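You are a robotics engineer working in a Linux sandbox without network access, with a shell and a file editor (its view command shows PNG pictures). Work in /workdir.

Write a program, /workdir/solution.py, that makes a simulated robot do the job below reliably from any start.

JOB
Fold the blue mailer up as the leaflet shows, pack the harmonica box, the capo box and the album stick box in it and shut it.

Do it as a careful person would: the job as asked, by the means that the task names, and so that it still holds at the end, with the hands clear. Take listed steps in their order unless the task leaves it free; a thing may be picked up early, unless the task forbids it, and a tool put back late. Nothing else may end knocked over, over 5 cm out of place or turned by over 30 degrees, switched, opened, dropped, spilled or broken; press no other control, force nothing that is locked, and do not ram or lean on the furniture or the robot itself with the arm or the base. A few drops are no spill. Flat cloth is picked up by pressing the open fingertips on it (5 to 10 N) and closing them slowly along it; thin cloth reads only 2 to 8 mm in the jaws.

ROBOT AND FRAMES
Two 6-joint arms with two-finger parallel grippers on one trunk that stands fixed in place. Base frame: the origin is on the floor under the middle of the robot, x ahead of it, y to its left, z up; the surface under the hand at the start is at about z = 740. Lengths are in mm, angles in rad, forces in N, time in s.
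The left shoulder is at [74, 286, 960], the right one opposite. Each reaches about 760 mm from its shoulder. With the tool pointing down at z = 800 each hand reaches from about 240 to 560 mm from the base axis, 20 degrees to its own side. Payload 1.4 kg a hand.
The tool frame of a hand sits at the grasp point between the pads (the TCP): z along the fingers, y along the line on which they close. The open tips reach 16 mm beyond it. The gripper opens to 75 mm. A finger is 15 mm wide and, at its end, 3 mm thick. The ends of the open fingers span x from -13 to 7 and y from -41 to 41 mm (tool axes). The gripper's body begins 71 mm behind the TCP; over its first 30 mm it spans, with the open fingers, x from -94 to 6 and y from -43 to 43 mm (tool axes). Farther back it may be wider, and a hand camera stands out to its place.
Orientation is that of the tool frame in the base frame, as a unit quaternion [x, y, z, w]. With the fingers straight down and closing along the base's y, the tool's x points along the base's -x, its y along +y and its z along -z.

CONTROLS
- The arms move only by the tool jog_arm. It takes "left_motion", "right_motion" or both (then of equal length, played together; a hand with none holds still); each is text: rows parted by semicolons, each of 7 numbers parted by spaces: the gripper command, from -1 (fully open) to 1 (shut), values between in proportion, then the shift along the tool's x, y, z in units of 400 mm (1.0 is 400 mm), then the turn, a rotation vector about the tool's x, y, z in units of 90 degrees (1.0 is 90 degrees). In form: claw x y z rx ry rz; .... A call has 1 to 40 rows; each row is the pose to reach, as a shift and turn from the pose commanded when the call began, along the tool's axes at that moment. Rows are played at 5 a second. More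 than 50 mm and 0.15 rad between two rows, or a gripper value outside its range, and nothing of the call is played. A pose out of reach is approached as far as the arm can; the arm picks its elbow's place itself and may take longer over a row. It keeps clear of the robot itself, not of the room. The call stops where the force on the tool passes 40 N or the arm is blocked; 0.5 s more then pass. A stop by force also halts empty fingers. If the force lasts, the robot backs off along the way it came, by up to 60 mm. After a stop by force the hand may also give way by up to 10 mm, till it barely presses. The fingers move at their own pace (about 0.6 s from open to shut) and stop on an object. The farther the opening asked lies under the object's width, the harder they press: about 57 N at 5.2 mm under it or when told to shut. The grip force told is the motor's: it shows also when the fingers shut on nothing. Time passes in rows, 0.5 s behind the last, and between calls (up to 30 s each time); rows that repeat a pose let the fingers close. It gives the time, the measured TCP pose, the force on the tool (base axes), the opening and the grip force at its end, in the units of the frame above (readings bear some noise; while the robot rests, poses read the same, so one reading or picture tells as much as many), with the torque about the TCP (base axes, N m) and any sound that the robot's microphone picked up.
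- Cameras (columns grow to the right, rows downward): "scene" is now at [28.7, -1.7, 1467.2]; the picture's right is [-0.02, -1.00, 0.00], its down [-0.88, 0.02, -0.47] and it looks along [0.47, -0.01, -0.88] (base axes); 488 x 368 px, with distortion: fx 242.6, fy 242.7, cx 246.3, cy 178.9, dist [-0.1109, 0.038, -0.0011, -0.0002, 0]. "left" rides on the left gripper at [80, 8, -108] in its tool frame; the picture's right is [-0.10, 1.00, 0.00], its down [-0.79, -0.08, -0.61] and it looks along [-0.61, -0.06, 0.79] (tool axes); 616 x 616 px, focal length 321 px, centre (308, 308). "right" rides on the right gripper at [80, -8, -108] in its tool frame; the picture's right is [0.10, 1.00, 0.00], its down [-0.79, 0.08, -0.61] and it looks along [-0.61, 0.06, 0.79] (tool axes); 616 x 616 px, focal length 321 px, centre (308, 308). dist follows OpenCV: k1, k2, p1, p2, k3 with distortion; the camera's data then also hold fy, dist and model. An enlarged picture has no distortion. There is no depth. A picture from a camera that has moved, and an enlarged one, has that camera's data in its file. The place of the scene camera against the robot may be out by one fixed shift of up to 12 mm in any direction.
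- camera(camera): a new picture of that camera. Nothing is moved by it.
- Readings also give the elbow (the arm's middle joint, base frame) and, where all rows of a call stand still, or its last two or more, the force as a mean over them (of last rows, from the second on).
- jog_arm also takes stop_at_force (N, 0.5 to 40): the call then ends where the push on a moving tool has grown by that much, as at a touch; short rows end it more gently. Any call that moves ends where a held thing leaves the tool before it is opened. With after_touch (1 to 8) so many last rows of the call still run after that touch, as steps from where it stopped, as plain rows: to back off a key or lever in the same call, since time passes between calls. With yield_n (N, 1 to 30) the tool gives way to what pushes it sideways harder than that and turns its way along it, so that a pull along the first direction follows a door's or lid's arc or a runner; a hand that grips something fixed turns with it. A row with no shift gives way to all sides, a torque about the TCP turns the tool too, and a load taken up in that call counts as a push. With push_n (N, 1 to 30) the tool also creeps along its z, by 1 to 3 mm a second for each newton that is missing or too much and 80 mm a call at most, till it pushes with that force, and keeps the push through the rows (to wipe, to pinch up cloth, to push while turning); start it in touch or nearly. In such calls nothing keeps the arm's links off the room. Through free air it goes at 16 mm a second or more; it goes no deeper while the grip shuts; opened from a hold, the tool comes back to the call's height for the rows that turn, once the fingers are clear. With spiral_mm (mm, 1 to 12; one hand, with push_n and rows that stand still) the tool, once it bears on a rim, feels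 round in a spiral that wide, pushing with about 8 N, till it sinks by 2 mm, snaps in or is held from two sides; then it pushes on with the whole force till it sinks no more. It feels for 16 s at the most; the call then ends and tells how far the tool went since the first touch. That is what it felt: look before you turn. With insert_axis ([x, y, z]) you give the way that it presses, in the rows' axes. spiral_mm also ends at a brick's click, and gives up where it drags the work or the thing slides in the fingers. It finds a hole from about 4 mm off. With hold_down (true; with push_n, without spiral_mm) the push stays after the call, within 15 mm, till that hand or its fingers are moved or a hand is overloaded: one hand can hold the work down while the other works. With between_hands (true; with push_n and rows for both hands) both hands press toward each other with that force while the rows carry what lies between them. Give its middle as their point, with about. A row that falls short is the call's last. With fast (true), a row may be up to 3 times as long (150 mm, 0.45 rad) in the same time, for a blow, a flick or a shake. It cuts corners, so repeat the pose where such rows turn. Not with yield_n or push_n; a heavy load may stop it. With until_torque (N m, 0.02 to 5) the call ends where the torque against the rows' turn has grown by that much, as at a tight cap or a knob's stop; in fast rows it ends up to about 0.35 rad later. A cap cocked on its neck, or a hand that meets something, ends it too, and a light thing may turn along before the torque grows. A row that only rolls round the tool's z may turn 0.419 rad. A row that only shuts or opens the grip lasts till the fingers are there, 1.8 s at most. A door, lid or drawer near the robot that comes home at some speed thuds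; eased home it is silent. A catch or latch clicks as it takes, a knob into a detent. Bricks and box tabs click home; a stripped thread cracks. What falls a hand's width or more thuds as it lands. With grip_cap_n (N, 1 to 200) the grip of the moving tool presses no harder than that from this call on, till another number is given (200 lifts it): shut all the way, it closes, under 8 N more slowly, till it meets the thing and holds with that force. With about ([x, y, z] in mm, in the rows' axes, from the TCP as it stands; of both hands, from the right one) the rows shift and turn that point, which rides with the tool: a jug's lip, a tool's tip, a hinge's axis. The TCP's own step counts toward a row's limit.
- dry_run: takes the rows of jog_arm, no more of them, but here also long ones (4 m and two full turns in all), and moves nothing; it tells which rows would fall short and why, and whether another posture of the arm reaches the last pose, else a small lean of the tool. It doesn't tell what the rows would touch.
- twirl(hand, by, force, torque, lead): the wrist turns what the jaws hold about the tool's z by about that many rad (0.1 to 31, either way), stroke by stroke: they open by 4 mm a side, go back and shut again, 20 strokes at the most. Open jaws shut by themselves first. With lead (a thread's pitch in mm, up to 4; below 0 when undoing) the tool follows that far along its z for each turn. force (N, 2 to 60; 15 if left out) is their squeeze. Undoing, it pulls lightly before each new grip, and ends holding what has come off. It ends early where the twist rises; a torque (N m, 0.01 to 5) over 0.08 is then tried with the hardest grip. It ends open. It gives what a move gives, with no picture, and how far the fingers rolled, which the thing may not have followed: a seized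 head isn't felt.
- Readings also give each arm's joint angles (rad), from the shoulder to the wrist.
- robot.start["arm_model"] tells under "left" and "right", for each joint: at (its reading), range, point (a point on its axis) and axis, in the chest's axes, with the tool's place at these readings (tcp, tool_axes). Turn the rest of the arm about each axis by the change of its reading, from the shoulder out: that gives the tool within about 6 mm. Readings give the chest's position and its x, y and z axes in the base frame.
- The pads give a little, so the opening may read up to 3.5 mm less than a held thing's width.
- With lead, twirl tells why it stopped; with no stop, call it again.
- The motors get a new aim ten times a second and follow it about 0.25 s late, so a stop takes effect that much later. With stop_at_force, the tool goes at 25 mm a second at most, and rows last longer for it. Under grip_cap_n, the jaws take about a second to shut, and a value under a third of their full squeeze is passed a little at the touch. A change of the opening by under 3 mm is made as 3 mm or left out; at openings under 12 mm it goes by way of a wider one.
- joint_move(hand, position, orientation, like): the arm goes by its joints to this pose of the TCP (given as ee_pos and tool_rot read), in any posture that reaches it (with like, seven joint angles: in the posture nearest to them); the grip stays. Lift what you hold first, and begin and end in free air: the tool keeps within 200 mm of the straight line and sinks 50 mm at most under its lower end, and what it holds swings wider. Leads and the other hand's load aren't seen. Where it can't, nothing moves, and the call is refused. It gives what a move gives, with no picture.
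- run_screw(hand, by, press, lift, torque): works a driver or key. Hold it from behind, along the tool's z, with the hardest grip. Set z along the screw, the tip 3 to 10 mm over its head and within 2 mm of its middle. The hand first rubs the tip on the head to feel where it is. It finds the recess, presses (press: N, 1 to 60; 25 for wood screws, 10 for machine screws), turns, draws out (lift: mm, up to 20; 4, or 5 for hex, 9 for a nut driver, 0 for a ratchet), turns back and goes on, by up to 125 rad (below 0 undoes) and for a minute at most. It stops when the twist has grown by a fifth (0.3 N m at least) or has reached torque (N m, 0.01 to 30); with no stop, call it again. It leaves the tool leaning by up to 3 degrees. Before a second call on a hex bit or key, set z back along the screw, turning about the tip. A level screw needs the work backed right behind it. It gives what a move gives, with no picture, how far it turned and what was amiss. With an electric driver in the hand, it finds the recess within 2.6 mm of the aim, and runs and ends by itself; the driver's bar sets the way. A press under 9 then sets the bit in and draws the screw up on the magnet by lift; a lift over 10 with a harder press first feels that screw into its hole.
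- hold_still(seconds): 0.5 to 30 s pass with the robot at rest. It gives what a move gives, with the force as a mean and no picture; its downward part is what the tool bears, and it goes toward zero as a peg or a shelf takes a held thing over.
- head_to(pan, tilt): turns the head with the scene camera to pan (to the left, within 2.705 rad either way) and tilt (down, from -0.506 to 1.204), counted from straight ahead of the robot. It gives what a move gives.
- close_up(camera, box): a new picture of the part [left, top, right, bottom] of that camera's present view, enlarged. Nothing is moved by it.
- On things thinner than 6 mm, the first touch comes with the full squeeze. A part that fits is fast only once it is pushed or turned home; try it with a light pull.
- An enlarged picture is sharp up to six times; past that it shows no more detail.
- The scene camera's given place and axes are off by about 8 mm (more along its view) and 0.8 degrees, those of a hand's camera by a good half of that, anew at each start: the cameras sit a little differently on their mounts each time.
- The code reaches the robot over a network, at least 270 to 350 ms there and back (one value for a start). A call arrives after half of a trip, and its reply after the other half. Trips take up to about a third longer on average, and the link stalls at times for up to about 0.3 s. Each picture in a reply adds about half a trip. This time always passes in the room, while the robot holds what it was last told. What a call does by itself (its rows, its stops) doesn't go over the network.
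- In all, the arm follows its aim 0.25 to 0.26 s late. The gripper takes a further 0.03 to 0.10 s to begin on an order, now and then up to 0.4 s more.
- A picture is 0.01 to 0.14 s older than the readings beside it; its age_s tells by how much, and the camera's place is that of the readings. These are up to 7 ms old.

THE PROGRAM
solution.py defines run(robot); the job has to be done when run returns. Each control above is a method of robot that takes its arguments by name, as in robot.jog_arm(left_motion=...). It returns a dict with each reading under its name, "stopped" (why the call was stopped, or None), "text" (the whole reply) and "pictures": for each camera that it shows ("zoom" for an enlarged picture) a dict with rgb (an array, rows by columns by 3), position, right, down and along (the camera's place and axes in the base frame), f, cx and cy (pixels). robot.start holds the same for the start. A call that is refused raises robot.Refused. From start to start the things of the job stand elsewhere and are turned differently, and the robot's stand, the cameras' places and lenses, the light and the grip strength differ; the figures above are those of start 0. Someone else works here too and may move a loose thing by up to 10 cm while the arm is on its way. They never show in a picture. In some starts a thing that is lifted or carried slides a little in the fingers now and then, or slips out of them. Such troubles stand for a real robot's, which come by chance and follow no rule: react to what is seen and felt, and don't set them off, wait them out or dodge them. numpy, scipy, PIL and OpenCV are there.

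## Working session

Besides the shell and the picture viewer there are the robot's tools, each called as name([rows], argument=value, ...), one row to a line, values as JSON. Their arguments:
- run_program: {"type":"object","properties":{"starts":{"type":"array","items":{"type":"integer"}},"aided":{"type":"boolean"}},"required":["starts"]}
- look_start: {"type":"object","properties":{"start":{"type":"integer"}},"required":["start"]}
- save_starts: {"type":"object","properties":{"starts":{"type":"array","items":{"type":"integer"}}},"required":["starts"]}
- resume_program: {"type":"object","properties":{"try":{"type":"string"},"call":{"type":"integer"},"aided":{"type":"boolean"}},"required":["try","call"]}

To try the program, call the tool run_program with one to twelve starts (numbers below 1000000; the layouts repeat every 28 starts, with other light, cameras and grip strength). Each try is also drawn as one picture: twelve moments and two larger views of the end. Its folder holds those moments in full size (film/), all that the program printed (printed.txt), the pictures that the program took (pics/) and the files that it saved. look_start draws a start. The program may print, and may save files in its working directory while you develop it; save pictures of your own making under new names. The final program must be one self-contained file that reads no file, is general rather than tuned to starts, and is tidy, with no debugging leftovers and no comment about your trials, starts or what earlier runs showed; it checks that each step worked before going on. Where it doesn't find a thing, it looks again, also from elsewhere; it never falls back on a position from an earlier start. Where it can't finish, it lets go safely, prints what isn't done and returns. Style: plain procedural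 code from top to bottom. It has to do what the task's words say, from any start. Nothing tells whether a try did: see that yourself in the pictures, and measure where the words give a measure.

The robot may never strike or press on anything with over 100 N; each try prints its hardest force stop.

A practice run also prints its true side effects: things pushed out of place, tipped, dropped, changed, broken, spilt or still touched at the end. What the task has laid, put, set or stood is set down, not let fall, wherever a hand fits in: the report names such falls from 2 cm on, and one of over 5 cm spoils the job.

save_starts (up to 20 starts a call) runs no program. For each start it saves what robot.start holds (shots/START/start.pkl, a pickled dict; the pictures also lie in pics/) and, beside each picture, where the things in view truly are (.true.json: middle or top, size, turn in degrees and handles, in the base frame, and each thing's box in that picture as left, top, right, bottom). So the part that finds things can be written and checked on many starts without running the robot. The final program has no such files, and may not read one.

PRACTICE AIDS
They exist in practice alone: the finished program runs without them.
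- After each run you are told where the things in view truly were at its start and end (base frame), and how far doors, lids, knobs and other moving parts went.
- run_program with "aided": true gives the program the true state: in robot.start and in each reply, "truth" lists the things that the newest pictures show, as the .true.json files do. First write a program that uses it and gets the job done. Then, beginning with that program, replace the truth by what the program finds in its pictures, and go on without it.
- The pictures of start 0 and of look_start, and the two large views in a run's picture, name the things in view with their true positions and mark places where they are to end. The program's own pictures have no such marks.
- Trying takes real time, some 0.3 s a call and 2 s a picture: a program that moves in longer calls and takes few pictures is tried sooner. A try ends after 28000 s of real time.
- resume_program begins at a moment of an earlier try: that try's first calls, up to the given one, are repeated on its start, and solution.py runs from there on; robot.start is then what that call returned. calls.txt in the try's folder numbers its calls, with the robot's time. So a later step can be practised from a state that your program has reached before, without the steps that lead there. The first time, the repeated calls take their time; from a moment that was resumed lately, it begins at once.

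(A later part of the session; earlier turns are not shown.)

```bash
cd /workdir && cat src/c_hands.py src/cc_plan.py
```

```text
# ---------------------------------------------------------------- hand work on the mailer

CREEP = 1.12  # how much farther sliding fingertips go than the card under them


def other(hand):
    return HANDS[hand == "left"]


def at(point, lean, grip=0.0, finger=0, force=(0, 0, 0), mirror=1):
    """A waypoint with a fingertip at a point of the mailer's frame.

    `lean` is (camera, tilt, pitch): the azimuth of the hand's camera side, the fingers' tilt from
    straight down toward a quarter turn left of it, and their pitch away from it.  `finger` is 0 for
    the middle between the tips, else +1 for the finger that a positive tilt lowers or -1 for the other.
    """
    camera, tilt, pitch = lean
    flip = np.array([mirror, 1, 1])
    x = heading(flip * [cos(camera), sin(camera), 0])
    tool = np.column_stack([x, np.cross(-UP, x), -UP]) @ turn([1, 0, 0], mirror * tilt) @ turn([0, 1, 0], -pitch)
    tip = TIP + [0, mirror * finger * (grip / 2 + 1), 0]
    return place(flip * point) - tool @ tip, tool, grip, heading(flip * force)


def raised(waypoint, height):
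    return waypoint[0] + height * UP, waypoint[1], waypoint[2], np.zeros(3)


def angles_for(hand, waypoint):
    q, miss = solve(hand, *waypoint[:2])
    if miss > 8:
        raise Trouble(f"a place is out of the {hand} hand's reach")
    return q, waypoint[2]


def go_to(**waypoints):
    travel(**{hand: angles_for(hand, waypoint) for hand, waypoint in waypoints.items()}, rest=0)


def rise(*hands, height=90):
    """Take the pressure off and go straight up."""
    move(**{hand: [raised((*aim(hand), None), 0), raised((*aim(hand), None), height)] for hand in hands}, rest=0)


def park(*hands):
    away = {hand: (PARKED, 0.0) for hand in hands
            if hand != STATE.get("holder") and np.abs(STATE[hand]["goal"] - PARKED).max() > 0.05}
    if away:
        travel(**away)


def bear_down(newtons, height=90, **waypoints):
    """Come down from above and press the fingertips on these places."""
    go_to(**{hand: raised(w, height) for hand, w in waypoints.items()})
    for above, within in ((20, 4), (8, 1.5)):
        move(**{hand: raised(w, above) for hand, w in waypoints.items()})
        settle(*waypoints, within=within)
    move(**{hand: [raised(w, 0), (*w[:3], -newtons * UP)] for hand, w in waypoints.items()})


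def tip_height(p, tool, grip):
    """How far the lowest corner of the fingertips is above the table."""
    return min((p + tool @ [x, s * (grip / 2 + 2), TIP[2]])[2] for x in (-5, 7) for s in (-1, 1)) - TABLE


def feel_table(hand, waypoint, height=0.0):
    """Touch the table, or a surface this high above it, under a waypoint and correct the arm's height by it."""
    down = height - tip_height(*waypoint[:3])
    move(**{hand: raised(waypoint, down + 14)}, step=25)
    settle(hand, within=2.5)
    move(**{hand: [raised(waypoint, down), (None, None, None, -6 * UP)]}, step=5, rest=3)
    STATE[hand]["errors"][8] -= np.clip(tip_height(*pose(hand), opening(hand)) - height + 0.5, -9, 9)
    move(**{hand: raised(waypoint, down + 7)}, rest=0)


def reaching(hand, spot):
    """A waypoint with the shut fingers on a spot of the room, leaning outward as far as the reach needs."""
    away = (spot - STATE[hand]["point"][0]) * [1, 1, 0]
    across = np.cross(UP, unit(away))
    tool = turn(across, -np.interp(np.linalg.norm(away), [400, 540, 600], [0, 28, 44])) @ axes(-UP, across)
    return spot - tool @ TIP, tool, 0.0, np.zeros(3)


def along_slide(goal, what, beyond=CREEP):
    """What a function gives at each stage of a slide of the mailer to a new pose."""
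    start = np.array(STATE["mailer"])
    stages = []
    for share in np.linspace(0, beyond, 2 + int(max(np.abs(goal - start) * [1, 1, 3]) / 20)):
        STATE["mailer"] = start + (goal - start) * share
        stages.append(what())
    STATE["mailer"] = start
    return stages


def slide(goal, **holds):
    """Press the hands on the mailer, each as its function gives, and slide it to a new pose."""
    ways = {hand: along_slide(goal, hold) for hand, hold in holds.items()}
    bear_down(10, **{hand: way[0] for hand, way in ways.items()})
    for hand, way in ways.items():
        steps = np.diff([p + tool @ TIP for p, tool, _, _ in way], axis=0)
        ways[hand] = [(*w[:3], 10 * (0.45 * step / max(np.linalg.norm(step), 3) - UP)) for w, step in zip(way[1:], steps)]
    follow(6, True, **{hand: way + way[-1:] for hand, way in ways.items()})
    rise(*ways)


def slide_flat(goal, spots):
    """Slide the flat blank by the two of these spots that the hands reach best."""
    track = np.array(along_slide(goal, lambda: place(spots)))
    cost = {}
    for hand in HANDS:
        reach = np.linalg.norm((track - STATE[hand]["point"][0])[..., :2], axis=2)
        cost[hand] = (np.maximum(reach - 470, 0) + 4 * np.maximum(reach - 580, 0) + 4 * np.maximum(290 - reach, 0)
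                      + 4 * np.maximum(290 - track[..., 0], 0)).max(0)
    apart = (track[:, :, None, 1] - track[:, None, :, 1]).min(0)
    total = cost["left"][:, None] + cost["right"] + 4 * np.maximum(150 - apart, 0) + 0.3 * np.maximum(300 - apart, 0)
    left, right = np.unravel_index(total.argmin(), total.shape)
    slide(goal, left=lambda: reaching("left", place(spots[left])), right=lambda: reaching("right", place(spots[right])))


def arc(wall, along, radius, angle):
    """A point that swings with a wall of the floor: `along` its crease, `radius` out and `angle` up."""
    _, crease, out, _ = PANELS[wall]
    out = np.array([*out, 0.0])
    return np.array([*crease, CARD / 2]) + along * np.abs(np.cross(UP, out)) + radius * (out * cos(angle) + UP * sin(angle))


def swung(waypoint, wall, angle):
    """A waypoint carried round a wall's crease as if the hand were fixed to the wall."""
    _, crease, out, _ = PANELS[wall]
    pivot, step = place([*crease, CARD / 2]), turn(heading([out[1], -out[0], 0]), angle)
    return pivot + step @ (waypoint[0] - pivot), step @ waypoint[1], waypoint[2], step @ waypoint[3]


def pinch(hand, newtons):
    """Shut the jaws on a panel that lies between them."""
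    move(**{hand: (None, None, 8.0)})
    move(**{hand: (None, None, 0.0)}, rest=5, grip_cap_n=newtons)
    return 0.7 < opening(hand) < 7


def carry(hand, goal):
    """Move the mailer to a new pose by the panel that this hand grips."""
    p, tool = aim(hand)
    p, tool = (p - place([0, 0, 0])) @ turn(UP, STATE["mailer"][2]), turn(UP, -STATE["mailer"][2]) @ tool
    move(**{hand: (None, None, None, np.zeros(3))}, rest=0)
    move(**{hand: along_slide(goal, lambda: (place(p), heading(tool.T).T), 1.0)[1:]}, step=15)
    settle(hand, within=2)
    STATE["mailer"] = np.array(goal)


# ---------------------------------------------------------------- choosing where the mailer stands

POSES = np.array(np.meshgrid(np.arange(280, 481, 10.0), np.arange(20, 351, 15.0), np.arange(-130, -44, 5.0))).reshape(3, -1).T
PLATE_FRONT, PLATE_TOP = 165.0, 866.0
BULGES = np.array([(93, 0, -126, 22), (-86, -38, -78, 20), (-86, 38, -78, 20), (-4, -38, -78, 20), (-4, 38, -78, 20), (*WRIST, 36)])


def carried(poses, points):
    """Points of the room that go with the mailer to each of these poses, and the turns that take them there."""
    turns = Rotation.from_rotvec(np.radians(poses[:, 2:] - STATE["mailer"][2]) * UP).as_matrix()
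    origins = np.column_stack([poses[:, :2], np.full(len(poses), TABLE)])
    return (np.atleast_2d(points) - place([0, 0, 0])) @ turns.transpose(0, 2, 1) + origins[:, None], turns


def distance_to(things, points):
    """How far points of the room are from the "low" or the "tall" things on the table, seen from above."""
    return map_coordinates(STATE[things], np.moveaxis((points[..., :2] - CORNER) / GRAIN, -1, 0), order=1, mode="nearest")


def room_of_arm(hand, p, tool, grip, push, things=False):
    """For arrays of tool poses, how many mm the arm keeps from its limits and the robot, and if asked from other things."""
    q, reach = rough_angles(hand, p, tool)
    shape = np.vstack([[(1, s * grip / 2, 12, 4) for s in (-1, 1)], BULGES, BULGES[-1]])
    balls = p[:, None] + shape[:, :3] @ tool.transpose(0, 2, 1)
    azimuth, pitch = SIDE_OF[hand] * q[:, 0], q[:, 1:4].sum(1)
    balls[:, -1] += 68 * np.column_stack([-np.cos(pitch) * np.cos(azimuth), -np.cos(pitch) * np.sin(azimuth), np.sin(pitch)])
    gaps = [np.hypot(np.maximum(balls[..., 0] - PLATE_FRONT, 0), np.maximum(balls[..., 2] - PLATE_TOP + 2 * push, 0)) - 22]
    if things:
        gaps += [np.maximum(distance_to("low", balls) - 5, balls[..., 2] - TABLE - 32),
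                 distance_to("tall", balls) - 10 + 0.2 * (balls[..., 2] - TABLE)]
    return np.minimum(reach, (np.min(gaps, axis=0) - shape[:, 3]).min(1))


def reach_to_spare(poses, **ways):
    """For each pose of the mailer, how many mm these waypoints keep from the arms' limits, the robot and other things."""
    spares = []
    for hand, way in ways.items():
        for p, tool, grip, force in way:
            moved, turns = carried(poses, p)
            spares.append(room_of_arm(hand, moved[:, 0], turns @ tool, grip, force[2], True))
    return np.min(spares, axis=0)


def room_to_spare(poses):
    """For each pose, how many mm the mailer itself keeps from other things."""
    points = np.vstack([folded(name, np.linspace(FACES[name][0], np.roll(FACES[name][0], -1, 0), 3).reshape(-1, 3), STATE["folds"])
                        for name in PANELS])
    moved = carried(poses, place(points))[0]
    return np.where(points[:, 2] < 40, distance_to("low", moved), distance_to("tall", moved)).min(1) - 8


def on_table(poses, points):
    """For each pose, how many mm these points of the mailer's frame keep from the table's near edge."""
    return carried(poses, place(points))[0][..., 0].min(1) - STATE["edge"] - 8


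def choose_pose(needs, liked=None):
    """A pose near the liked or present one that has a free way to it and leaves most to spare for all these needs."""
    now = STATE["mailer"]
    poses = np.vstack([now, POSES])
    spares = np.min([need(poses) for need in (room_to_spare, *needs)], axis=0)
    cost = 25 * np.maximum(8 - spares, 0) + np.linalg.norm((poses - (now if liked is None else liked)) * [1, 1, 3], axis=1)
    cost[0] -= (40 + 25 * max(8 - spares[0], 0)) * (spares[0] > 0)
    least = min(room_to_spare(poses[:1])[0] - 1, 0)
    best = next(k for k in np.argsort(cost) if room_to_spare(np.linspace(now, poses[k], 8)).min() > least)
    return poses[best], spares[best]
```

```bash
cd /workdir && cat src/d_fold.py
```

```text
# ---------------------------------------------------------------- first bends

# Panels that get a first bend, so that a finger fits under them: free edge, way out, camera side, span, roll.
FLIPS = {
    "front": ((50, -131.8), -90, 180, 70, 43),
    "left inner": ((-253.3, 0), 180, -90, 68, 46),
    "left wing": ((-155, 198), 180, -90, 61, 46),
    "right inner": ((253.3, 0), 0, -90, 68, 46),
}
SLIDE_SPOTS = np.array([(u, v, CARD) for u, v in (
    (-160, -35), (-160, 35), (-70, 0), (0, 0), (70, 0), (160, -35), (160, 35), (-70, 100), (70, 100), (-65, 200), (65, 200))])


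def rolled(name, pitch, angle, grip=0.0, newtons=0.0, shift=0.0):
    """One fingertip on a flat panel near its crease and the other at its free edge, rolled up about the first."""
    edge, out, camera, span, _ = FLIPS[name]
    outward = np.array([cos(out), sin(out), 0])
    middle = [*edge, CARD] + outward * (shift - span) + (outward * cos(angle) + UP * sin(angle)) * span / 2
    return at(middle, (camera, np.sign(sin(out - camera)) * angle, pitch), grip, force=-newtons * UP)


def ways_to_loosen(poses, name):
    """For each hand and pitch, what a first bend leaves to spare at these poses."""
    edge, out, _, span, top = FLIPS[name]
    table = on_table(poses, [(edge[0] + 5 * cos(out), edge[1] + 5 * sin(out), 0)])
    return {(hand, pitch): np.minimum(table, reach_to_spare(poses, **{hand: [
        raised(rolled(name, pitch, 0, span), 60), rolled(name, pitch, 0, span, 20), rolled(name, pitch, top, span, 20)]}))
        for pitch in (0, 10, 20, 30) for hand in HANDS}


def loosen(name, shift):
    """Pinch a flat panel between its free edge and its face and roll the hand, so that it keeps a bend.

    The hand aims `shift` mm outward; gives the shift that the jaws' opening then calls for.
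    """
    spares = ways_to_loosen(STATE["mailer"][None], name)
    hand, pitch = max(spares, key=lambda way: min(spares[way][0], 25) - 0.3 * way[1])
    _, out, camera, span, top = FLIPS[name]
    wide, tight, inward = min(span + 10, OPEN), span - 15.0, np.sign(sin(out - camera))
    STATE[hand]["presses with"] = TIP + [0, inward * span / 2, 0]
    bear_down(20, 60, **{hand: rolled(name, pitch, -3.2, wide, 0, shift)})
    angle = np.clip(-inward * np.degrees(pose(hand)[1][2, 1]) - 0.4, -3.2, -1.2)
    move(**{hand: rolled(name, pitch, angle, wide, 20, shift)}, rest=0)
    move(**{hand: (None, None, tight)}, rest=6, grip_cap_n=8)
    short = span - opening(hand)
    if short < 6:
        for angle in (20, top):
            move(**{hand: rolled(name, pitch, angle, tight, 20, shift)}, step=2)
            if opening(hand) < span - 12:
                break
        angle = max(angle - 31, 0)
        move(**{hand: rolled(name, pitch, angle, tight, 20, shift)}, step=4)
        STATE["folds"][name] = 14
    move(**{hand: rolled(name, pitch, angle, wide, 0, shift)}, rest=4, grip_cap_n=200)
    STATE[hand]["presses with"] = TIP
    rise(hand, height=60)
    park(hand)
    return np.clip(shift + (2.5 if short > 9 else -0.7), -1, 4)


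# ---------------------------------------------------------------- front and back walls

def under_wing(u, z, angle=0.0):
    """The left hand's lower finger under the lid's left wing, with the back wall at this angle."""
    push = (0.5, 0, min(angle, 30) / 20) if angle else (0, 0, 0)
    return swung(at((u, 199, z), (-90, 60, 12), 40, 1, push), "back", angle)


def behind_lid(angle, newtons=0.0, out=0.0):
    """The left hand's shut fingertips on the outside of the lid, with the back wall at this angle.

    They go down toward the lid's crease as the ears begin to rub, or the lid would bend instead.
    """
    normal = np.array([0, -sin(angle), cos(angle)])
    lean = -90, np.interp(angle, [95, 150], [55, 45]), np.interp(angle, [55, 85, 150], [15, 0, -20])
    spot = arc("back", np.interp(angle, [60, 120], [-82, -45]) - out, np.interp(angle, [100, 135], [135, 90]), angle)
    return at(spot - 5 * normal, lean, force=newtons * normal)


def beside_lid(angle, grip=0.0):
    return at(arc("back", -185, 135, angle) + [0, 0, 25], (-90, 38, 12), grip, 1)


def on_floor():
    return at((35, 0, CARD), (225, -48, 0), force=-15 * UP)


def on_outer_wall():
    return at((148, -40, CARD), (-75, -42, 12), force=-20 * UP)


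def spare_to_lift_back_wall(poses):
    return reach_to_spare(poses, right=[on_floor(), raised(on_floor(), 90)],
                          left=[under_wing(-180, 5), under_wing(-98, 2, 60), behind_lid(10, 0, 90), behind_lid(92)])


def lift_back_wall(top):
    """Lift the lid by its left wing and push on from behind, till the back wall keeps half its bend."""
    go_to(left=beside_lid(12, 40))
    bear_down(15, right=on_floor())
    if fold("back") < 15:
        feel_table("left", under_wing(-178, 7))
        move(left=[under_wing(-172, 5), under_wing(-122, 5)], step=12)
        follow(2, left=[under_wing(np.interp(angle, [8, 24], [-116, -98]), 2, angle) for angle in np.linspace(8, 60, 7)])
        call("hold_still", seconds=3)
        move(left=[raised(under_wing(u, 2, angle), 0) for u, angle in ((-105, 45), (-115, 30), (-125, 22), (-195, 22))])
        STATE["folds"].update({"back": 24, "left wing": 23})
        look("back")
    if fold("back") > 15:
        push_back_wall(top, 3)
    rise("right", height=50)
    park(*HANDS)


def push_back_wall(top, seconds):
    """Come in behind the lid from the left, push the back wall to this angle and let it spring back."""
    start, rest = fold("back"), 0.66 * top - 9
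    low = max(start - 14, 6)
    move(left=[behind_lid(low, 0, 90), behind_lid(low)], step=15)
    for most, angles in ((3, np.arange(start, min(top, 130) - 5, 12)), (3 + 6 * (top > 130), [*np.arange(132, top - 2, 6), top, top])):
        follow(most, left=[behind_lid(angle, np.interp(angle, [start, start + 25, 120, 150], [0.5, 1.5, 2, 5])) for angle in angles])
    call("hold_still", seconds=seconds)
    move(left=[*(behind_lid(angle, (angle - rest) / 30) for angle in np.linspace(top - 15, rest, 4)),
               behind_lid(rest - 14), behind_lid(rest - 14, 0, 90), beside_lid(rest - 8)], step=15)
    STATE["folds"]["back"] = rest


def spare_for_back_wall(poses):
    return reach_to_spare(poses, right=[on_outer_wall()], left=[
        beside_lid(38), behind_lid(32, 0, 90), behind_lid(32), behind_lid(100), behind_lid(150, 5), behind_lid(76, 0, 90)])


def raise_back_wall(top):
    """Fold the back wall far over, so that it springs back to upright."""
    go_to(left=beside_lid(fold("back") - 8))
    bear_down(20, 70, right=on_outer_wall())
    push_back_wall(top, 8)
    rise("right", height=60)
    park(*HANDS)


def at_side(hand, u, z, tilt, pitch, grip, force=(0, 0, 0), v=12):
    """The outer finger at a side of the mailer."""
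    return at((u, v, z), (-90, -tilt, pitch), grip, -1, force, SIDE_OF[hand])


def spare_for_inner_wall(poses, hand):
    return reach_to_spare(poses, **{hand: [at_side(hand, u, z, 52, 8, 40, v=-4) for u, z in ((275, 70), (262, 5), (235, 5))]})


def slip_under_inner_wall(hand, v):
    go_to(**{hand: at_side(hand, 275, 70, 52, 8, 40, v=v)})
    feel_table(hand, at_side(hand, 264, 8, 52, 8, 40, v=v))
    move(**{hand: [at_side(hand, u, 6, 52, 8, 40, v=v) for u in (258, 236)]}, step=10)


def carry_by_side(goal):
    """Move the mailer by a loosened inner wall."""
    hand = max(HANDS, key=lambda h: min(spare_for_inner_wall(np.array([STATE["mailer"], goal]), h).min(), 10) + SIDE_OF[h])
    slip_under_inner_wall(hand, 0)
    move(**{hand: at((183.2 + 52 * cos(34), 0, 1.4 + 52 * sin(34)), (-90, -52, 8), 20, mirror=SIDE_OF[hand])})
    if pinch(hand, 20):
        carry(hand, goal)
    move(**{hand: (None, None, 30.0)}, rest=3, grip_cap_n=200)
    move(**{hand: [at_side(hand, 256, 44, 52, 8, 30, v=0), at_side(hand, 268, 80, 52, 8, 30, v=0)]})
    park(hand)


def under_front_wall(point, angle=0.0, newtons=0.0):
    return at(point, (-8, np.interp(angle, [50, 110], [30, 55]), 32), np.interp(angle, [60, 110], [45, 28]), 1,
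              newtons * np.array([0, sin(angle), cos(angle)]))


def before_front_wall(angle, newtons=0.0, radius=None):
    """The right hand's lower finger on the outside of the front wall."""
    return under_front_wall(arc("front", 52, radius or np.interp(angle, [0, 30, 100], [63, 58, 54]), angle), angle, newtons)


def spare_for_front_wall(poses):
    left = [at(point, (180, 0, 28)) for point in ((-110, -50, 130), (-45, 18, CARD))]
    right = [at((72, -140, 100), (0, 10, 32), 45, 1), under_front_wall((52, -140, 5)), before_front_wall(76, 0, 98), before_front_wall(140)]
    return reach_to_spare(poses, left=left, right=right)


def raise_front_wall(top):
    """With the left hand holding the floor down, fold the front wall far over."""
    lean, start = (180, -1, 28), fold("front")
    go_to(left=at((-110, -50, 130), lean))
    move(left=[at((-45, -25, 100), lean), at((-45, -25 if start < 35 else 0, 28), lean)], rest=0)
    bear_down(22, 24, left=at((-45, 18, CARD), lean))
    go_to(right=at((72, -140, 100), (0, 10, 32), 45, 1))
    if start < 35:
        feel_table("right", under_front_wall((52, -140, 7)))
        move(right=[under_front_wall((52, v, 8)) for v in (-136, -122)], step=8)
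    else:
        move(right=[before_front_wall(start - 20, 0, 100), before_front_wall(start - 20)], step=15)
    angles = np.r_[np.arange(max(start - 2, 12), top - 4, 12), top, top]
    follow(right=[before_front_wall(angle, min((angle - start + 14) / 14, 4)) for angle in angles])
    call("hold_still", seconds=8)
    move(right=[before_front_wall(125, 2), before_front_wall(110, 1), before_front_wall(90), before_front_wall(76),
                before_front_wall(76, 0, 98), at((150, -100, 100), (0, 10, 40)), at((220, -80, 100), (0, 10, 40))])
    move(left=[at(point, lean) for point in ((-45, 18, CARD), (-45, 0, 50), (-60, -20, 110), (-170, -50, 130))])
    park(*HANDS)
    STATE["folds"]["front"] = 82


# ---------------------------------------------------------------- holding the mailer by its front wall

def on_front_wall(hand, angle, radius, grip):
    return at(arc("front", -55, radius, angle), (180, angle - 90, 28), grip, mirror=-SIDE_OF[hand])


def spare_for_hold(poses, hand):
    return reach_to_spare(poses, **{hand: [on_front_wall(hand, 84, 135, 40), on_front_wall(hand, 91, 42, 0)]})


def press_down(hand, newtons=10):
    move(**{hand: (None, None, None, -newtons * UP)})


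def take_hold(hand):
    """Grip the front wall, stand it upright and hold the mailer down by it."""
    for _ in range(3):
        look()
        angle = fold("front")
        go_to(**{hand: on_front_wall(hand, angle, 135, 40)})
        move(**{hand: on_front_wall(hand, angle, 100, 40)})
        settle(hand, within=2)
        move(**{hand: on_front_wall(hand, angle, 42, 40)}, step=20)
        settle(hand, within=1.5)
        if pinch(hand, 200):
            move(**{hand: on_front_wall(hand, 88, 42, 0)})
            STATE["folds"]["front"], STATE["holder"] = 88, hand
            return press_down(hand)
        move(**{hand: on_front_wall(hand, angle, 135, 40)})
        park(hand)
    raise Trouble("the front wall could not be gripped")


def let_hold_go():
    hand = STATE.pop("holder", None)
    if hand:
        move(**{hand: (None, None, None, np.zeros(3))}, rest=0)
        move(**{hand: (None, None, 36.0)}, rest=3)
        move(**{hand: [on_front_wall(hand, 88, 105, 36), on_front_wall(hand, 80, 140, 36)]}, rest=0)
        park(hand)


def hold_with(hand, need, liked=None):
    """Have a hand hold the mailer, at a place that has the room needed for the next step."""
    if STATE.get("holder") != hand:
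        let_hold_go()
        take_hold(hand)
        look()
    goal = choose_pose([need, lambda poses: spare_for_hold(poses, hand)], liked)[0]
    if (goal != STATE["mailer"]).any():
        carry(hand, goal)
        press_down(hand)
        look()


# ---------------------------------------------------------------- ears and sides

def on_ear(hand, end, angle, radius=46, newtons=0.0, lift=0):
    """The shut fingertips on the outside of an ear, near its foot so that its wall does not give way instead."""
    side, way, name = SIDE_OF[hand], -1 if end == "front" else 1, f"{hand} {end} ear"
    lean = (-90, -np.interp(angle, [20, 90, 140], [45, 55, 54]),
            np.interp(angle, [0, 40, 90, 140], [20, 32, 39, 46] if way > 0 else [18, 22, 22, 18]))
    spot = [side * (100 + radius), way * 76, -np.interp(angle, [20, 90], [8, 3])]
    u, v, z = folded(name, spot, {**STATE["folds"], name: angle})
    return at((side * u, v, max(z, 10) + lift), lean, force=newtons * np.array([-sin(angle), -way * cos(angle), 0]), mirror=side)


def spare_for_ears(poses, hand):
    return reach_to_spare(poses, **{hand: [on_ear(hand, end, *stage) for end in ("front", "back")
                                           for stage in ((-8, 85, 0, 50), (-12, 60), (60,), (140,))]})


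def fold_ear(hand, end, top):
    start = fold(f"{hand} {end} ear")
    go_to(**{hand: on_ear(hand, end, start - 8, 85, 0, 50)})
    move(**{hand: on_ear(hand, end, start - 10, 75, 0, 14)}, rest=0)
    if start < 30:
        feel_table(hand, on_ear(hand, end, start - 17, 48))
    else:
        move(**{hand: on_ear(hand, end, start - 17, 48)})
    angles = np.r_[np.arange(start + 5, top - 5, 14), top, top]
    follow(4, **{hand: [on_ear(hand, end, angle, 46, min((angle - start) / 10, 3)) for angle in angles]})
    call("hold_still", seconds=7)
    move(**{hand: [*(on_ear(hand, end, *stage) for stage in ((110, 45, 2), (90,), (70,), (55, 52, 0, 10))),
                   at((190, 0, 70), (-90, -52, 20), mirror=SIDE_OF[hand])]})
    park(hand)
    STATE["folds"][f"{hand} {end} ear"] = 85


def behind_wing(u, angle, newtons=0.0):
    return at(folded("lid", (u, 196, -4), {"back": angle}), (-90, -55, 18), force=(0, -newtons, 0))


def right_back_wall():
    """Draw the back wall upright by the lid's right wing; handling leaves it leaning back."""
    start = min(fold("back"), 86) - 12
    go_to(right=behind_wing(215, 95))
    move(right=[behind_wing(195, start), behind_wing(132, start)])
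    follow(3, right=[behind_wing(132, angle, newtons) for angle, newtons in ((start + 10, 0.2), (88, 0.4), (95, 0.6), (98, 0.6))])
    call("hold_still", seconds=4)
    move(right=behind_wing(132, 80), step=4)
    move(right=[behind_wing(132, 74), behind_wing(195, 74), behind_wing(205, 100)])
    park("right")
    STATE["folds"]["back"] = 87


def lifting_side(hand, angle, newtons=0.0):
    u, _, z = arc("right outer", 0, 131, angle)
    return at_side(hand, u, z, 52, np.interp(angle, [10, 70], [8, 35]), 40, newtons * np.array([-sin(angle), 0, cos(angle)]),
                   np.interp(angle, [10, 70], [-8, -20]))


def spare_for_side(poses, hand):
    way = [lifting_side(hand, 56), lifting_side(hand, 108), at_side(hand, 215, 62, 55, 27, 55), at_side(hand, 106, 15, 0, 42, 14)]
    if hand == "right":
        way += [behind_wing(215, 95), behind_wing(195, 70), behind_wing(132, 70)]
    return np.minimum(spare_for_inner_wall(poses, hand), reach_to_spare(poses, **{hand: way}))


def raise_side(hand):
    """Lift a side by its inner wall till the outer wall has passed upright."""
    slip_under_inner_wall(hand, -8)
    move(**{hand: [lifting_side(hand, angle, min(angle / 30, 1.2)) for angle in (14, 28, 42, 56, 70, 84, 96, 108)]}, step=12)
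    call("hold_still", seconds=3)
    move(**{hand: [*(lifting_side(hand, angle) for angle in (90, 70, 58)), at_side(hand, 215, 115, 52, 27, 40, v=-15),
                   at_side(hand, 250, 90, 55, 27, 55)]})
    park(hand)
    STATE["folds"][hand + " outer"] = 55


def insist(hand, waypoint, **options):
    """Make a move, and again if it is cut short."""
    return any(move(**{hand: waypoint}, **options) for _ in range(3))


def astride(hand, z, grip, newtons=0.0):
    """The jaws on both sides of a rolled wall and the palm on its top."""
    return at((99.5, 12, z), (-90, 0, 42), grip, 0, (-0.03 * newtons, 0.3 * newtons, -newtons), SIDE_OF[hand])


def press_home(hand):
    """Bear on the wall's top and close the jaws bit by bit, till its tabs stand over their slots and drop in.

    The palm eases off while the jaws are set, or the tabs would stick on the floor and then skip the slots.
    """
    for eased in (15, 10, 20):
        for newtons in (14, 27):
            insist(hand, astride(hand, 16, 15, newtons), step=5, rest=12)
        for grip in np.arange(11.4, 8.3, -0.4):
            insist(hand, [astride(hand, 16, 15, eased), astride(hand, 16, grip, eased)], step=5, rest=3)
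            insist(hand, astride(hand, 16, grip, 27), step=5, rest=8)
            if STATE["clicks"] >= 2:
                return insist(hand, astride(hand, 16, 15, 27), step=5, rest=14)


def roll_side(hand):
    """Roll the inner wall over between the jaws and press it home with the palm; True if its tabs click."""
    go_to(**{hand: at_side(hand, 250, 90, 55, 27, 55)})
    move(**{hand: at_side(hand, 215, 62, 55, 27, 55)}, rest=0)
    move(**{hand: [at_side(hand, u, 62, 55, 30, 55, (-newtons, 0, 0)) for u, newtons in ((170, 0), (150, 1), (130, 1.5), (116, 2), (108, 2))]},
         step=12)
    follow(4, **{hand: [at_side(hand, 107, z, tilt, pitch, grip, (-1.5, 0, -1))
                        for z, tilt, pitch, grip in ((60, 42, 33, 58), (56, 30, 36, 58), (48, 24, 40, 58), (38, 24, 42, 58), (30, 24, 42, 56))]})
    STATE["clicks"] = 0
    for z, tilt, grip in ((29, 20, 44), (28, 15, 34), (26, 11, 27), (24, 6, 19), (22, 1, 14)):
        insist(hand, at_side(hand, 106, z, tilt, 42, grip), rest=3, step=3)
    STATE[hand]["presses with"] = PALM
    insist(hand, astride(hand, 16, 15, 3), step=5)
    press_home(hand)
    insist(hand, astride(hand, 22, 18), rest=4, grip_cap_n=200)
    STATE[hand]["presses with"] = TIP
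    move(**{hand: at_side(hand, 122, 30, 0, 42, 45)})
    rise(hand, height=70)
    move(**{hand: at_side(hand, 220, 110, 0, 25, 60)}, rest=0)
    park(hand)
    return STATE["clicks"] >= 2
```

```bash
cd /workdir && cat src/e_pack.py src/f_shut.py src/g_main.py
```

```text
# ---------------------------------------------------------------- packing

SIZES = {"harmonica": (108, 34, 17), "capo": (85, 45, 16), "album stick": (70, 40, 16)}
# Where each box comes down (u, v), the tilt that keeps the hand off the lid and the front wall, and how far it is then slid in u.
BERTHS = {"harmonica": (0, 27, 19, 0), "capo": (-35, -14, -7, -3), "album stick": (50, -13, -5, -5)}
CUBE = np.array([(x, y, z) for x in (-0.5, 0.5) for y in (-0.5, 0.5) for z in (-0.5, 0.5)])
COMPASS = np.array([(cos(angle), sin(angle)) for angle in range(0, 360, 10)]).T
GENTLE = 12  # N with which a box is gripped


def coloured(view, name):
    """Where a picture has the colour of a box: red, yellow or green."""
    logs = np.log(cv2.GaussianBlur(view["rgb"].astype(np.float32), (0, 0), 0.8) + 4)
    red, yellow = logs[..., 0] - logs[..., 1], logs[..., 1] - logs[..., 2]
    return {"harmonica": (red > 0.8) & (red > yellow), "capo": (yellow > 1.2) & (red > 0) & (red < 0.8),
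            "album stick": (red < -0.15) & (yellow > 0.25)}[name]


def patches(view, name, scale):
    """The outlines of the patches of a box's colour that are large enough, in a picture with `scale` pixels a mm."""
    mask = grown(coloured(view, name), -1)
    mask = grown(grown(mask, 2 + int(3 * scale)), -1 - int(3 * scale))
    outlines = cv2.findContours(mask.astype(np.uint8), cv2.RETR_EXTERNAL, cv2.CHAIN_APPROX_NONE)[0]
    return [outline[:, 0] + 0.5 for outline in outlines if cv2.contourArea(outline) > 500 * scale ** 2]


def fit_box(view, outline, size, posed, guess, spread):
    """The values for which `posed` gives the middle and axes of a box with this outline, and the misfit in pixels."""
    reaches = (outline @ COMPASS).max(0) + 0.5

    def gaps(values):
        middle, box = posed(values)
        return np.r_[(project(view, middle + CUBE * size @ box.T) @ COMPASS).max(0) - reaches, (values - guess) / spread]

    fit = least_squares(gaps, guess, loss="soft_l1", x_scale=spread, max_nfev=25)
    return fit.x, np.abs(fit.fun[:len(reaches)]).mean()


def lying_box(view, name, near):
    """The place, heading and size of a box that lies in this picture, flat or on its side; None if it is not there."""
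    length, width, height = SIZES[name]
    scale = view["f"] / ((near - view["at"]) @ view["axes"][:, 2])
    found = [(2.5, None)]
    for outline in patches(view, name, scale):
        rays = np.column_stack([(outline - [view["cx"], view["cy"]]) / view["f"], np.ones(len(outline))]) @ view["axes"].T
        spots = view["at"] + rays * (TABLE + 16 - view["at"][2]) / np.minimum(rays[:, 2:], -0.05)
        (x, y), sides, angle = cv2.minAreaRect(spots[:, :2].astype(np.float32))
        if 0.7 * length < max(sides) < 1.6 * length:
            for size, doubt in (((length, width, height), 0), ((length, height, width), 0.7)):
                def posed(values):
                    return np.r_[values[:2], TABLE + values[3] + size[2] / 2], turn(UP, values[2])

                values, misfit = fit_box(view, outline, size, posed, np.array([x, y, angle + 90 * (sides[0] < sides[1]), 6]),
                                         np.array([50, 50, 50, 0.8]))
                found.append((misfit / scale + doubt, {"middle": posed(values)[0], "heading": values[2], "size": size}))
    return min(found, key=lambda entry: entry[0])[1]


def search_table(name):
    """Look for a box all over the table that the right hand reaches."""
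    for x, y, half in ((380, -270, 250), (380, 60, 250), (300, -400, 150), (500, -400, 150), (300, -150, 150), (500, -150, 150)):
        middle = np.array([x, y, TABLE])
        box = lying_box(scene_view(middle + 2 * half * CUBE * [0.8, 1, 0]), name, middle)
        if box is not None:
            return box
    return None


def on_box(box, turned, pitch, height=0.0):
    """The open jaws round a lying box, with their tips this high above what it lies on."""
    tool = turn(UP, box["heading"] + turned) @ np.diag([1.0, -1, -1]) @ turn([0, 1, 0], -pitch)
    tips = box["middle"] + UP * (height - box["size"][2] / 2 + 6 * abs(sin(pitch)))
    return tips - tool @ TIP, tool, box["size"][1] + 16.0, np.zeros(3)


def way_to_take(box):
    """From which end and with what pitch the right hand gets at a box best."""
    def spare(way):
        waypoints = [on_box(box, *way, height) for height in (0, 110)]
        return min(min(room_of_arm("right", p[None], tool[None], grip, -5)[0] for p, tool, grip, _ in waypoints), 15) - abs(way[1] - 15) / 2

    return max(((turned, pitch) for turned in (0, 180) for pitch in (15, 20, 25, 10, 5, 30)), key=spare)


def sight_box(name):
    """Bring the right hand over a box; gives the box as the hand's camera sees it and the way to take it."""
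    box = search_table(name)
    for height in (110, 70, 70, 70):
        if box is None:
            return None
        way, expected = way_to_take(box), box["middle"]
        go_to(right=on_box(box, *way, height))
        settle("right", within=4)
        seen = lying_box(hand_view("right"), name, expected)
        if seen is not None:
            seen["heading"] += 180 * round((box["heading"] - seen["heading"]) / 180)
            if height < 100 and np.linalg.norm(seen["middle"] - expected) < 15 and abs(seen["heading"] - box["heading"]) < 15:
                return seen, way
        box = seen
    return None


def holds(box):
    return -5 < opening("right") - box["size"][1] < 3


def pick_box(name):
    """Take a box by its long sides and lift it; gives the box with its place in the jaws, or None."""
    sighted = sight_box(name)
    if sighted is None:
        return None
    box, way = sighted
    move(right=on_box(box, *way, box["size"][2] + 8))
    settle("right", within=1.5)
    move(right=[on_box(box, *way), (None, None, None, -4 * UP)], step=8, rest=3)
    move(right=raised(on_box(box, *way), -np.clip(lack("right")[2], -9, 5)))
    move(right=(None, None, 0.0), rest=8, grip_cap_n=GENTLE)
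    STATE["set down at"] = aim("right")
    if not holds(box):
        move(right=(None, None, box["size"][1] + 16.0), rest=4)
    move(right=[raised((*STATE["set down at"], None), height) for height in (20, 110)], step=15)
    p, tool, _, _ = on_box(box, *way)
    x, _, z = (box["middle"] - p) @ tool
    return dict(box, held=np.array([x, z, way[1]])) if holds(box) else None


def see_in_jaws(name, box):
    """Measure how far a box has slid or swung in the jaws."""
    view, (p, tool) = hand_view("right"), pose("right")

    def posed(values):
        return p + tool @ [values[0], 0, values[1]], tool @ turn([0, 1, 0], values[2])

    fits = [fit_box(view, outline, box["size"], posed, box["held"], np.array([4.0, 2, 4])) for outline in patches(view, name, 2.3)]
    box["held"] = min([(box["held"], 6), *fits], key=lambda fit: fit[1])[0]


def in_berth(name, box, height=0.0, shift=0.0, grip=0.0):
    """The right hand with a held box this high over its berth, on the line along which it goes in."""
    u, v, tilt, _ = BERTHS[name]
    x, z, pitch = box["held"]
    tool = at((0, 0, 0), (0, tilt, np.clip(pitch, 8, 26)))[1]
    rests = CARD + (box["size"][1] * abs(sin(tilt)) + box["size"][2] * cos(tilt)) / 2
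    middle = place([u + shift, v - min(max(height - 10, 0), 70) * max(sin(tilt), 0), rests + height])
    return middle - tool @ [x, 0, z], tool, grip, np.zeros(3)


def spare_for_packing(poses):
    spares = []
    for name, size in SIZES.items():
        way = [in_berth(name, {"size": size, "held": (0, 8, 15)}, *stage) for stage in ((0, 0), (95, 0), (95, 190 - BERTHS[name][0]))]
        spares.append(reach_to_spare(poses, right=way))
        # The motor at the wrist stands out away from the shoulder and has to stay before the lid.
        wrist = way[0][0] + way[0][1] @ WRIST
        moved, turns = carried(poses, wrist)
        outward = (moved[:, 0] - STATE["right"]["point"][0]) * [1, 1, 0]
        toward_lid = (outward * (turns @ heading([0, 1, 0]))).sum(1) / np.linalg.norm(outward, axis=1)
        spares.append(28 - (wrist - place([0, 0, 0])) @ heading([0, 1, 0]) - 100 * np.maximum(toward_lid, 0))
    return np.min(spares, axis=0)


def place_box(name, box):
    """Carry a held box over its berth, set it down there and let go."""
    for _ in range(3):
        before = STATE["mailer"]
        go_to(right=in_berth(name, box, 95, 190 - BERTHS[name][0]))
        look()
        if not far_from(before, 30):
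            break
    insist("right", in_berth(name, box, 95), step=25)
    see_in_jaws(name, box)
    shift, height = 0, 95
    for height in (80, 28, 10):
        if holds(box):
            insist("right", in_berth(name, box, height), step=12)
            settle("right", within=1.5 + height / 10, tries=2)
            if lack("right")[2] < -7:
                break
    else:
        height, shift = 0, BERTHS[name][3]
    if holds(box):
        insist("right", [in_berth(name, box, height), (None, None, None, -3 * UP)], step=5, rest=3)
        insist("right", in_berth(name, box, height, shift), step=3)
    loose_grip = box["size"][1] + 7.0
    move(right=(None, None, loose_grip), rest=4, grip_cap_n=200)
    move(right=[in_berth(name, box, max(height, above), shift, loose_grip) for above in (10, 25, 80, 95)], step=12, rest=0)
    move(right=in_berth(name, box, 95, 190 - BERTHS[name][0], loose_grip), rest=0)


def unpacked():
    """The boxes that the scene camera does not see in the mailer."""
    mouth = place([(-95, -58, 75), (95, -58, 75), (95, 58, 75), (-95, 58, 75)])
    view = scene_view(mouth)
    inside = fill(np.zeros(view["rgb"].shape[:2], np.uint8), project(view, mouth), 1) > 0
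    return [name for name in SIZES if (grown(coloured(view, name), -1) & inside).sum() < 0.015 * inside.sum()]


# ---------------------------------------------------------------- wings, flap and lid

def on_wing(hand, angle, radius=52, newtons=0.0):
    """The shut fingertips on the outside of a wing of the lid."""
    side, name = SIDE_OF[hand], hand + " wing"
    lean = -90, -np.interp(angle, [90, 155], [55, 45]), np.interp(angle, [0, 90, 155], [18, 32, 50])
    u, v, z = folded(name, [side * (92 + radius), 192, -4], {**STATE["folds"], name: angle})
    return at((side * u, v, z), lean, force=newtons * np.array([-sin(angle), -cos(angle), 0]), mirror=side)


def before_wing(angle, radius=48, newtons=0.0):
    """The left hand's shut fingertips on the inside of the left wing."""
    spot = folded("left wing", [-92 - radius, 198, 5], {**STATE["folds"], "left wing": angle})
    return at(spot, (-90, 55, 42), force=(0, newtons, 0))


def flatten_wing(top):
    """Push the left wing back level with the lid, out of the way of the side that rises past it."""
    start = fold("left wing")
    go_to(left=before_wing(start + 5, 125))
    move(left=[before_wing(start + 20, 95), before_wing(start + 22)])
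    follow(2, left=[before_wing(angle, 48, 1) for angle in (start, (start + top) / 2, top, top)])
    call("hold_still", seconds=4)
    move(left=[before_wing(18), before_wing(18, 125)], step=20)
    park("left")
    STATE["folds"]["left wing"] = 2


def spare_for_wing(poses, hand):
    return reach_to_spare(poses, **{hand: [raised(on_wing(hand, 10, 110), 30), *(on_wing(hand, angle) for angle in (-22, 90, 155))]})


def fold_wing(hand, top):
    start = fold(hand + " wing")
    press_down(other(hand), 18)
    go_to(**{hand: raised(on_wing(hand, min(start + 10, 30), 110), 30)})
    move(**{hand: [on_wing(hand, min(start - 15, 30), 95), on_wing(hand, start - 22, 54)]})
    settle(hand, within=2)
    angles = np.r_[np.arange(start + 5, top - 6, 16), top, top]
    follow(4, **{hand: [on_wing(hand, angle, 52, np.clip((angle - start) / 10, 0, 2.4)) for angle in angles]})
    call("hold_still", seconds=6)
    move(**{hand: [*(on_wing(hand, *stage) for stage in ((120, 52, 1), (95,), (70,), (55, 60))),
                   at((190, 0, 170), (-90, -50, 20), mirror=SIDE_OF[hand])]})
    park(hand)
    press_down(other(hand))
    STATE["folds"][hand + " wing"] = 90


def on_flap(angle, grip, u=64, radius=32, newtons=0.0, lid=0.0):
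    """The right hand's jaws round the flap, from its side."""
    folds = {**STATE["folds"], "flap": angle, "lid": lid}
    return at(folded("flap", [u, 245.5 + radius, 0], folds), (0, fold("back") - 90 + lid + angle, 68), grip, force=-newtons * UP)


def spare_for_flap(poses):
    return reach_to_spare(poses, right=[on_flap(0, 40, 135, 45), on_flap(0, 40), on_flap(55, 0), on_flap(112, 0), on_flap(60, 25, 140, 55)])


def fold_flap(top):
    """Grip the flap, fold it far over while bearing down on the lid and let it spring back."""
    start, lid, rest = fold("flap"), fold("lid"), 0.66 * top - 12
    go_to(right=on_flap(start, 40, 135, 45, 0, lid))
    settle("right", within=2)
    move(right=on_flap(start, 40, lid=lid), step=20)
    settle("right", within=2)
    if pinch("right", 200):
        for angle in np.linspace(start, top, 6):
            insist("right", on_flap(angle, 0, newtons=4, lid=-min(angle - start, 40) / 10), rest=1)
        call("hold_still", seconds=6)
        move(right=[on_flap(angle, 0, newtons=2) for angle in np.linspace(top - 10, rest, 4)])
        start, lid = rest, 0
    move(right=on_flap(start, 25, lid=lid), rest=3)
    move(right=on_flap(start, 25, 140, 55, 0, lid), step=15)
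    park("right")
    STATE["folds"].update(flap=start, lid=lid)


# The way in which the flap is tucked in: lid angle, flap angle, the hand's tilt, its opening and its push.
TUCK = ((8, 80, 5, 50, 1.5), (16, 88, 5, 50, 2.5), (24, 96, 5, 47, 3), (32, 103, 5, 47, 3.5), (40, 109, 8, 49, 3.5),
        (46, 112, 12, 49, 3.5), (52, 112, 16, 49, 3.5), (58, 111, 20, 50, 3.5), (63, 108, 22, 54, 3.5), (67, 106, 24, 54, 3.5))


def astride_flap(hand, lid, flap, tilt, grip, newtons=0.0):
    """One fingertip on the flap and the other behind the lid, pushing toward the lid's hinge."""
    spot = folded("flap", [0, 287.5, -2.5], {**STATE["folds"], "lid": lid, "flap": flap})
    return at(spot, (0, tilt, 25), grip, 1, newtons * np.array([0, 0.8 * sin(lid), -cos(0.8 * lid)]), SIDE_OF[hand])


def on_lid(hand, lid, tilt=0, grip=72, newtons=3.0):
    spot = folded("lid", [0, 206, -2.5], {**STATE["folds"], "lid": lid})
    return at(spot, (0, tilt, 25), grip, -1, newtons * np.array([0, -cos(lid), -sin(lid)]), SIDE_OF[hand])


def spare_for_lid(poses, hand):
    return reach_to_spare(poses, **{hand: [raised(astride_flap(hand, 0, 60, 5, 50), 40), astride_flap(hand, *TUCK[-1]), on_lid(hand, 93)]})


def shut_lid(hand):
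    """Bend the flap on while the lid goes down, so that it enters behind the front wall, and press the lid home."""
    lid, flap = fold("lid"), fold("flap")
    if lid < 72:
        first = astride_flap(hand, lid, flap, 5, 50)
        go_to(**{hand: raised(first, 40)})
        move(**{hand: raised(first, 10)})
        settle(hand, within=1.5)
        stages = [(lid + 2, flap + 4, 5, 50, 0.5), *((max(angle, min(lid, 36)), *rest) for angle, *rest in TUCK if rest[0] > flap + 6)]
        follow(5, **{hand: [astride_flap(hand, *stage) for stage in stages]})
        move(**{hand: [on_lid(hand, 68, 15, 58), on_lid(hand, 69, 5)]}, step=5)
    else:
        go_to(**{hand: raised(on_lid(hand, lid), 50)})
    follow(6, **{hand: [on_lid(hand, angle) for angle in (74, 80, 85, 90, 92, 94) if angle > lid - 5]})
    call("hold_still", seconds=8)
    move(**{hand: on_lid(hand, 80, newtons=0)}, step=3)
    rise(hand)
    park(hand)


# ---------------------------------------------------------------- the job

WORK_AT = {"right": np.array([420.0, 170.0, -85.0]), "left": np.array([435.0, 90.0, -92.0])}


def far_from(goal, by=10):
    return np.abs((goal - STATE["mailer"]) * [1, 1, 3]).max() > by


def give_first_bends():
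    """Loosen the panels that are lifted later, sliding the blank to where the hands reach them."""
    needs = {name: lambda poses, name=name: np.max(list(ways_to_loosen(poses, name).values()), axis=0) for name in FLIPS}
    needs["back"] = lambda poses: np.minimum(spare_to_lift_back_wall(poses), np.maximum(*(spare_for_inner_wall(poses, h) for h in HANDS)))
    shifts, slid = dict.fromkeys(FLIPS, 1.0), 0
    for _ in range(24):
        look(*(name for name in FLIPS if fold(name)))
        left = [name for name in FLIPS if fold(name) < 9]
        ready = [name for name in left if needs[name](STATE["mailer"][None])[0] > 0]
        for jobs in filter(None, (left + ["back"], ready, left, left[:1] + ["back"], left[:1])):
            goal, spare = choose_pose([needs[job] for job in jobs])
            if spare > 0:
                break
        if spare > min(needs[job](STATE["mailer"][None])[0] for job in jobs) + 6 + 3 * slid and far_from(goal) and slid < 3:
            slide_flat(goal, SLIDE_SPOTS)
            park(*HANDS)
            slid += 1
        elif not left:
            return
        else:
            shifts[jobs[0]] = loosen(jobs[0], shifts[jobs[0]])
            slid = 0
    raise Trouble("the panels did not keep a first bend")


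def overbent(name, aim, least, step, most):
    """Fold with `step`, farther each time, till the fold keeps at least this angle."""
    for top in np.minimum(aim + np.arange(3) * 7, most):
        step(top)
        look(name)
        if fold(name) >= least:
            return
    if fold(name) < least - 8:
        raise Trouble(f"the {name} fold does not stay")


def stand_where(*needs):
    """Carry the mailer by an inner wall to where there is room for these needs."""
    for _ in range(3):
        goal = choose_pose(needs, WORK_AT["right"])[0]
        if not far_from(goal):
            return
        carry_by_side(goal)
        look()


def fold_walls():
    def front(poses):
        return np.min([spare_for_front_wall(poses), *(spare_for_hold(poses, hand) for hand in HANDS)], axis=0)

    overbent("back", 92, 42, lift_back_wall, 98)
    together = choose_pose([spare_for_back_wall, front], WORK_AT["right"])[1] > 0
    stand_where(spare_for_back_wall, *([front] if together else []))
    overbent("back", 150, 78, raise_back_wall, 156)
    stand_where(front)
    overbent("front", 140, 76, raise_front_wall, 150)


def fold_ears(hand):
    for end in ("back", "front"):
        def step(top):
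            hold_with(other(hand), lambda poses: spare_for_ears(poses, hand), WORK_AT[hand])
            fold_ear(hand, end, top)

        overbent(f"{hand} {end} ear", 140, 79, step, 150)


def lock_side(hand):
    def hold():
        hold_with(other(hand), lambda poses: spare_for_side(poses, hand), WORK_AT[hand])

    parts = [f"{hand} {part}" for part in ("outer", "top", "inner")]
    hold()
    if hand == "right" and fold("back") < 85:
        right_back_wall()
    for top in (-14, -24, -34):
        if hand == "left" and fold("left wing") > 6:
            flatten_wing(top)
            look("left wing")
    for _ in range(5):
        if fold(hand + " outer") < 30:
            raise_side(hand)
            look(hand + " outer", hand + " inner")
        elif roll_side(hand):
            STATE["folds"].update(dict.fromkeys([*parts, hand + " front ear", hand + " back ear"], 90))
            return
        else:
            STATE["folds"].update(zip(parts, (51, 37, 77)))
            look(hand + " outer")
        hold()
    raise Trouble(f"the {hand} side's tabs did not click home")


def pack():
    """Put each box into its berth, and look whether it is there."""
    STATE["packing"] = True
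    for _ in range(12):
        if STATE.get("holder") or spare_for_packing(STATE["mailer"][None])[0] < -8:
            hold_with("right", spare_for_packing)
            let_hold_go()
        park(*HANDS)
        look()
        left = unpacked()
        if not left:
            return
        box = pick_box(left[0])
        if box is not None:
            place_box(left[0], box)
        STATE.pop("set down at", None)
    raise Trouble(f"the {left[0]} box did not get into the mailer")


def fold_wings():
    for hand in HANDS:
        def step(top):
            hold_with(other(hand), lambda poses: spare_for_wing(poses, hand), WORK_AT[hand])
            fold_wing(hand, top)

        overbent(hand + " wing", 156, 86, step, 166)


def shut():
    def spare(poses):
        return np.minimum(spare_for_flap(poses), np.maximum(*(spare_for_lid(poses, hand) for hand in HANDS)))

    hold_with("left", spare)
    let_hold_go()
    look()
    overbent("flap", 108, 52, fold_flap, 114)
    for _ in range(4):
        shut_lid(max(HANDS, key=lambda hand: spare_for_lid(STATE["mailer"][None], hand)[0]))
        STATE["folds"].update(lid=75, flap=66)
        look("lid")
        if fold("lid") > 86:
            return
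    raise Trouble("the lid does not stay shut")
```

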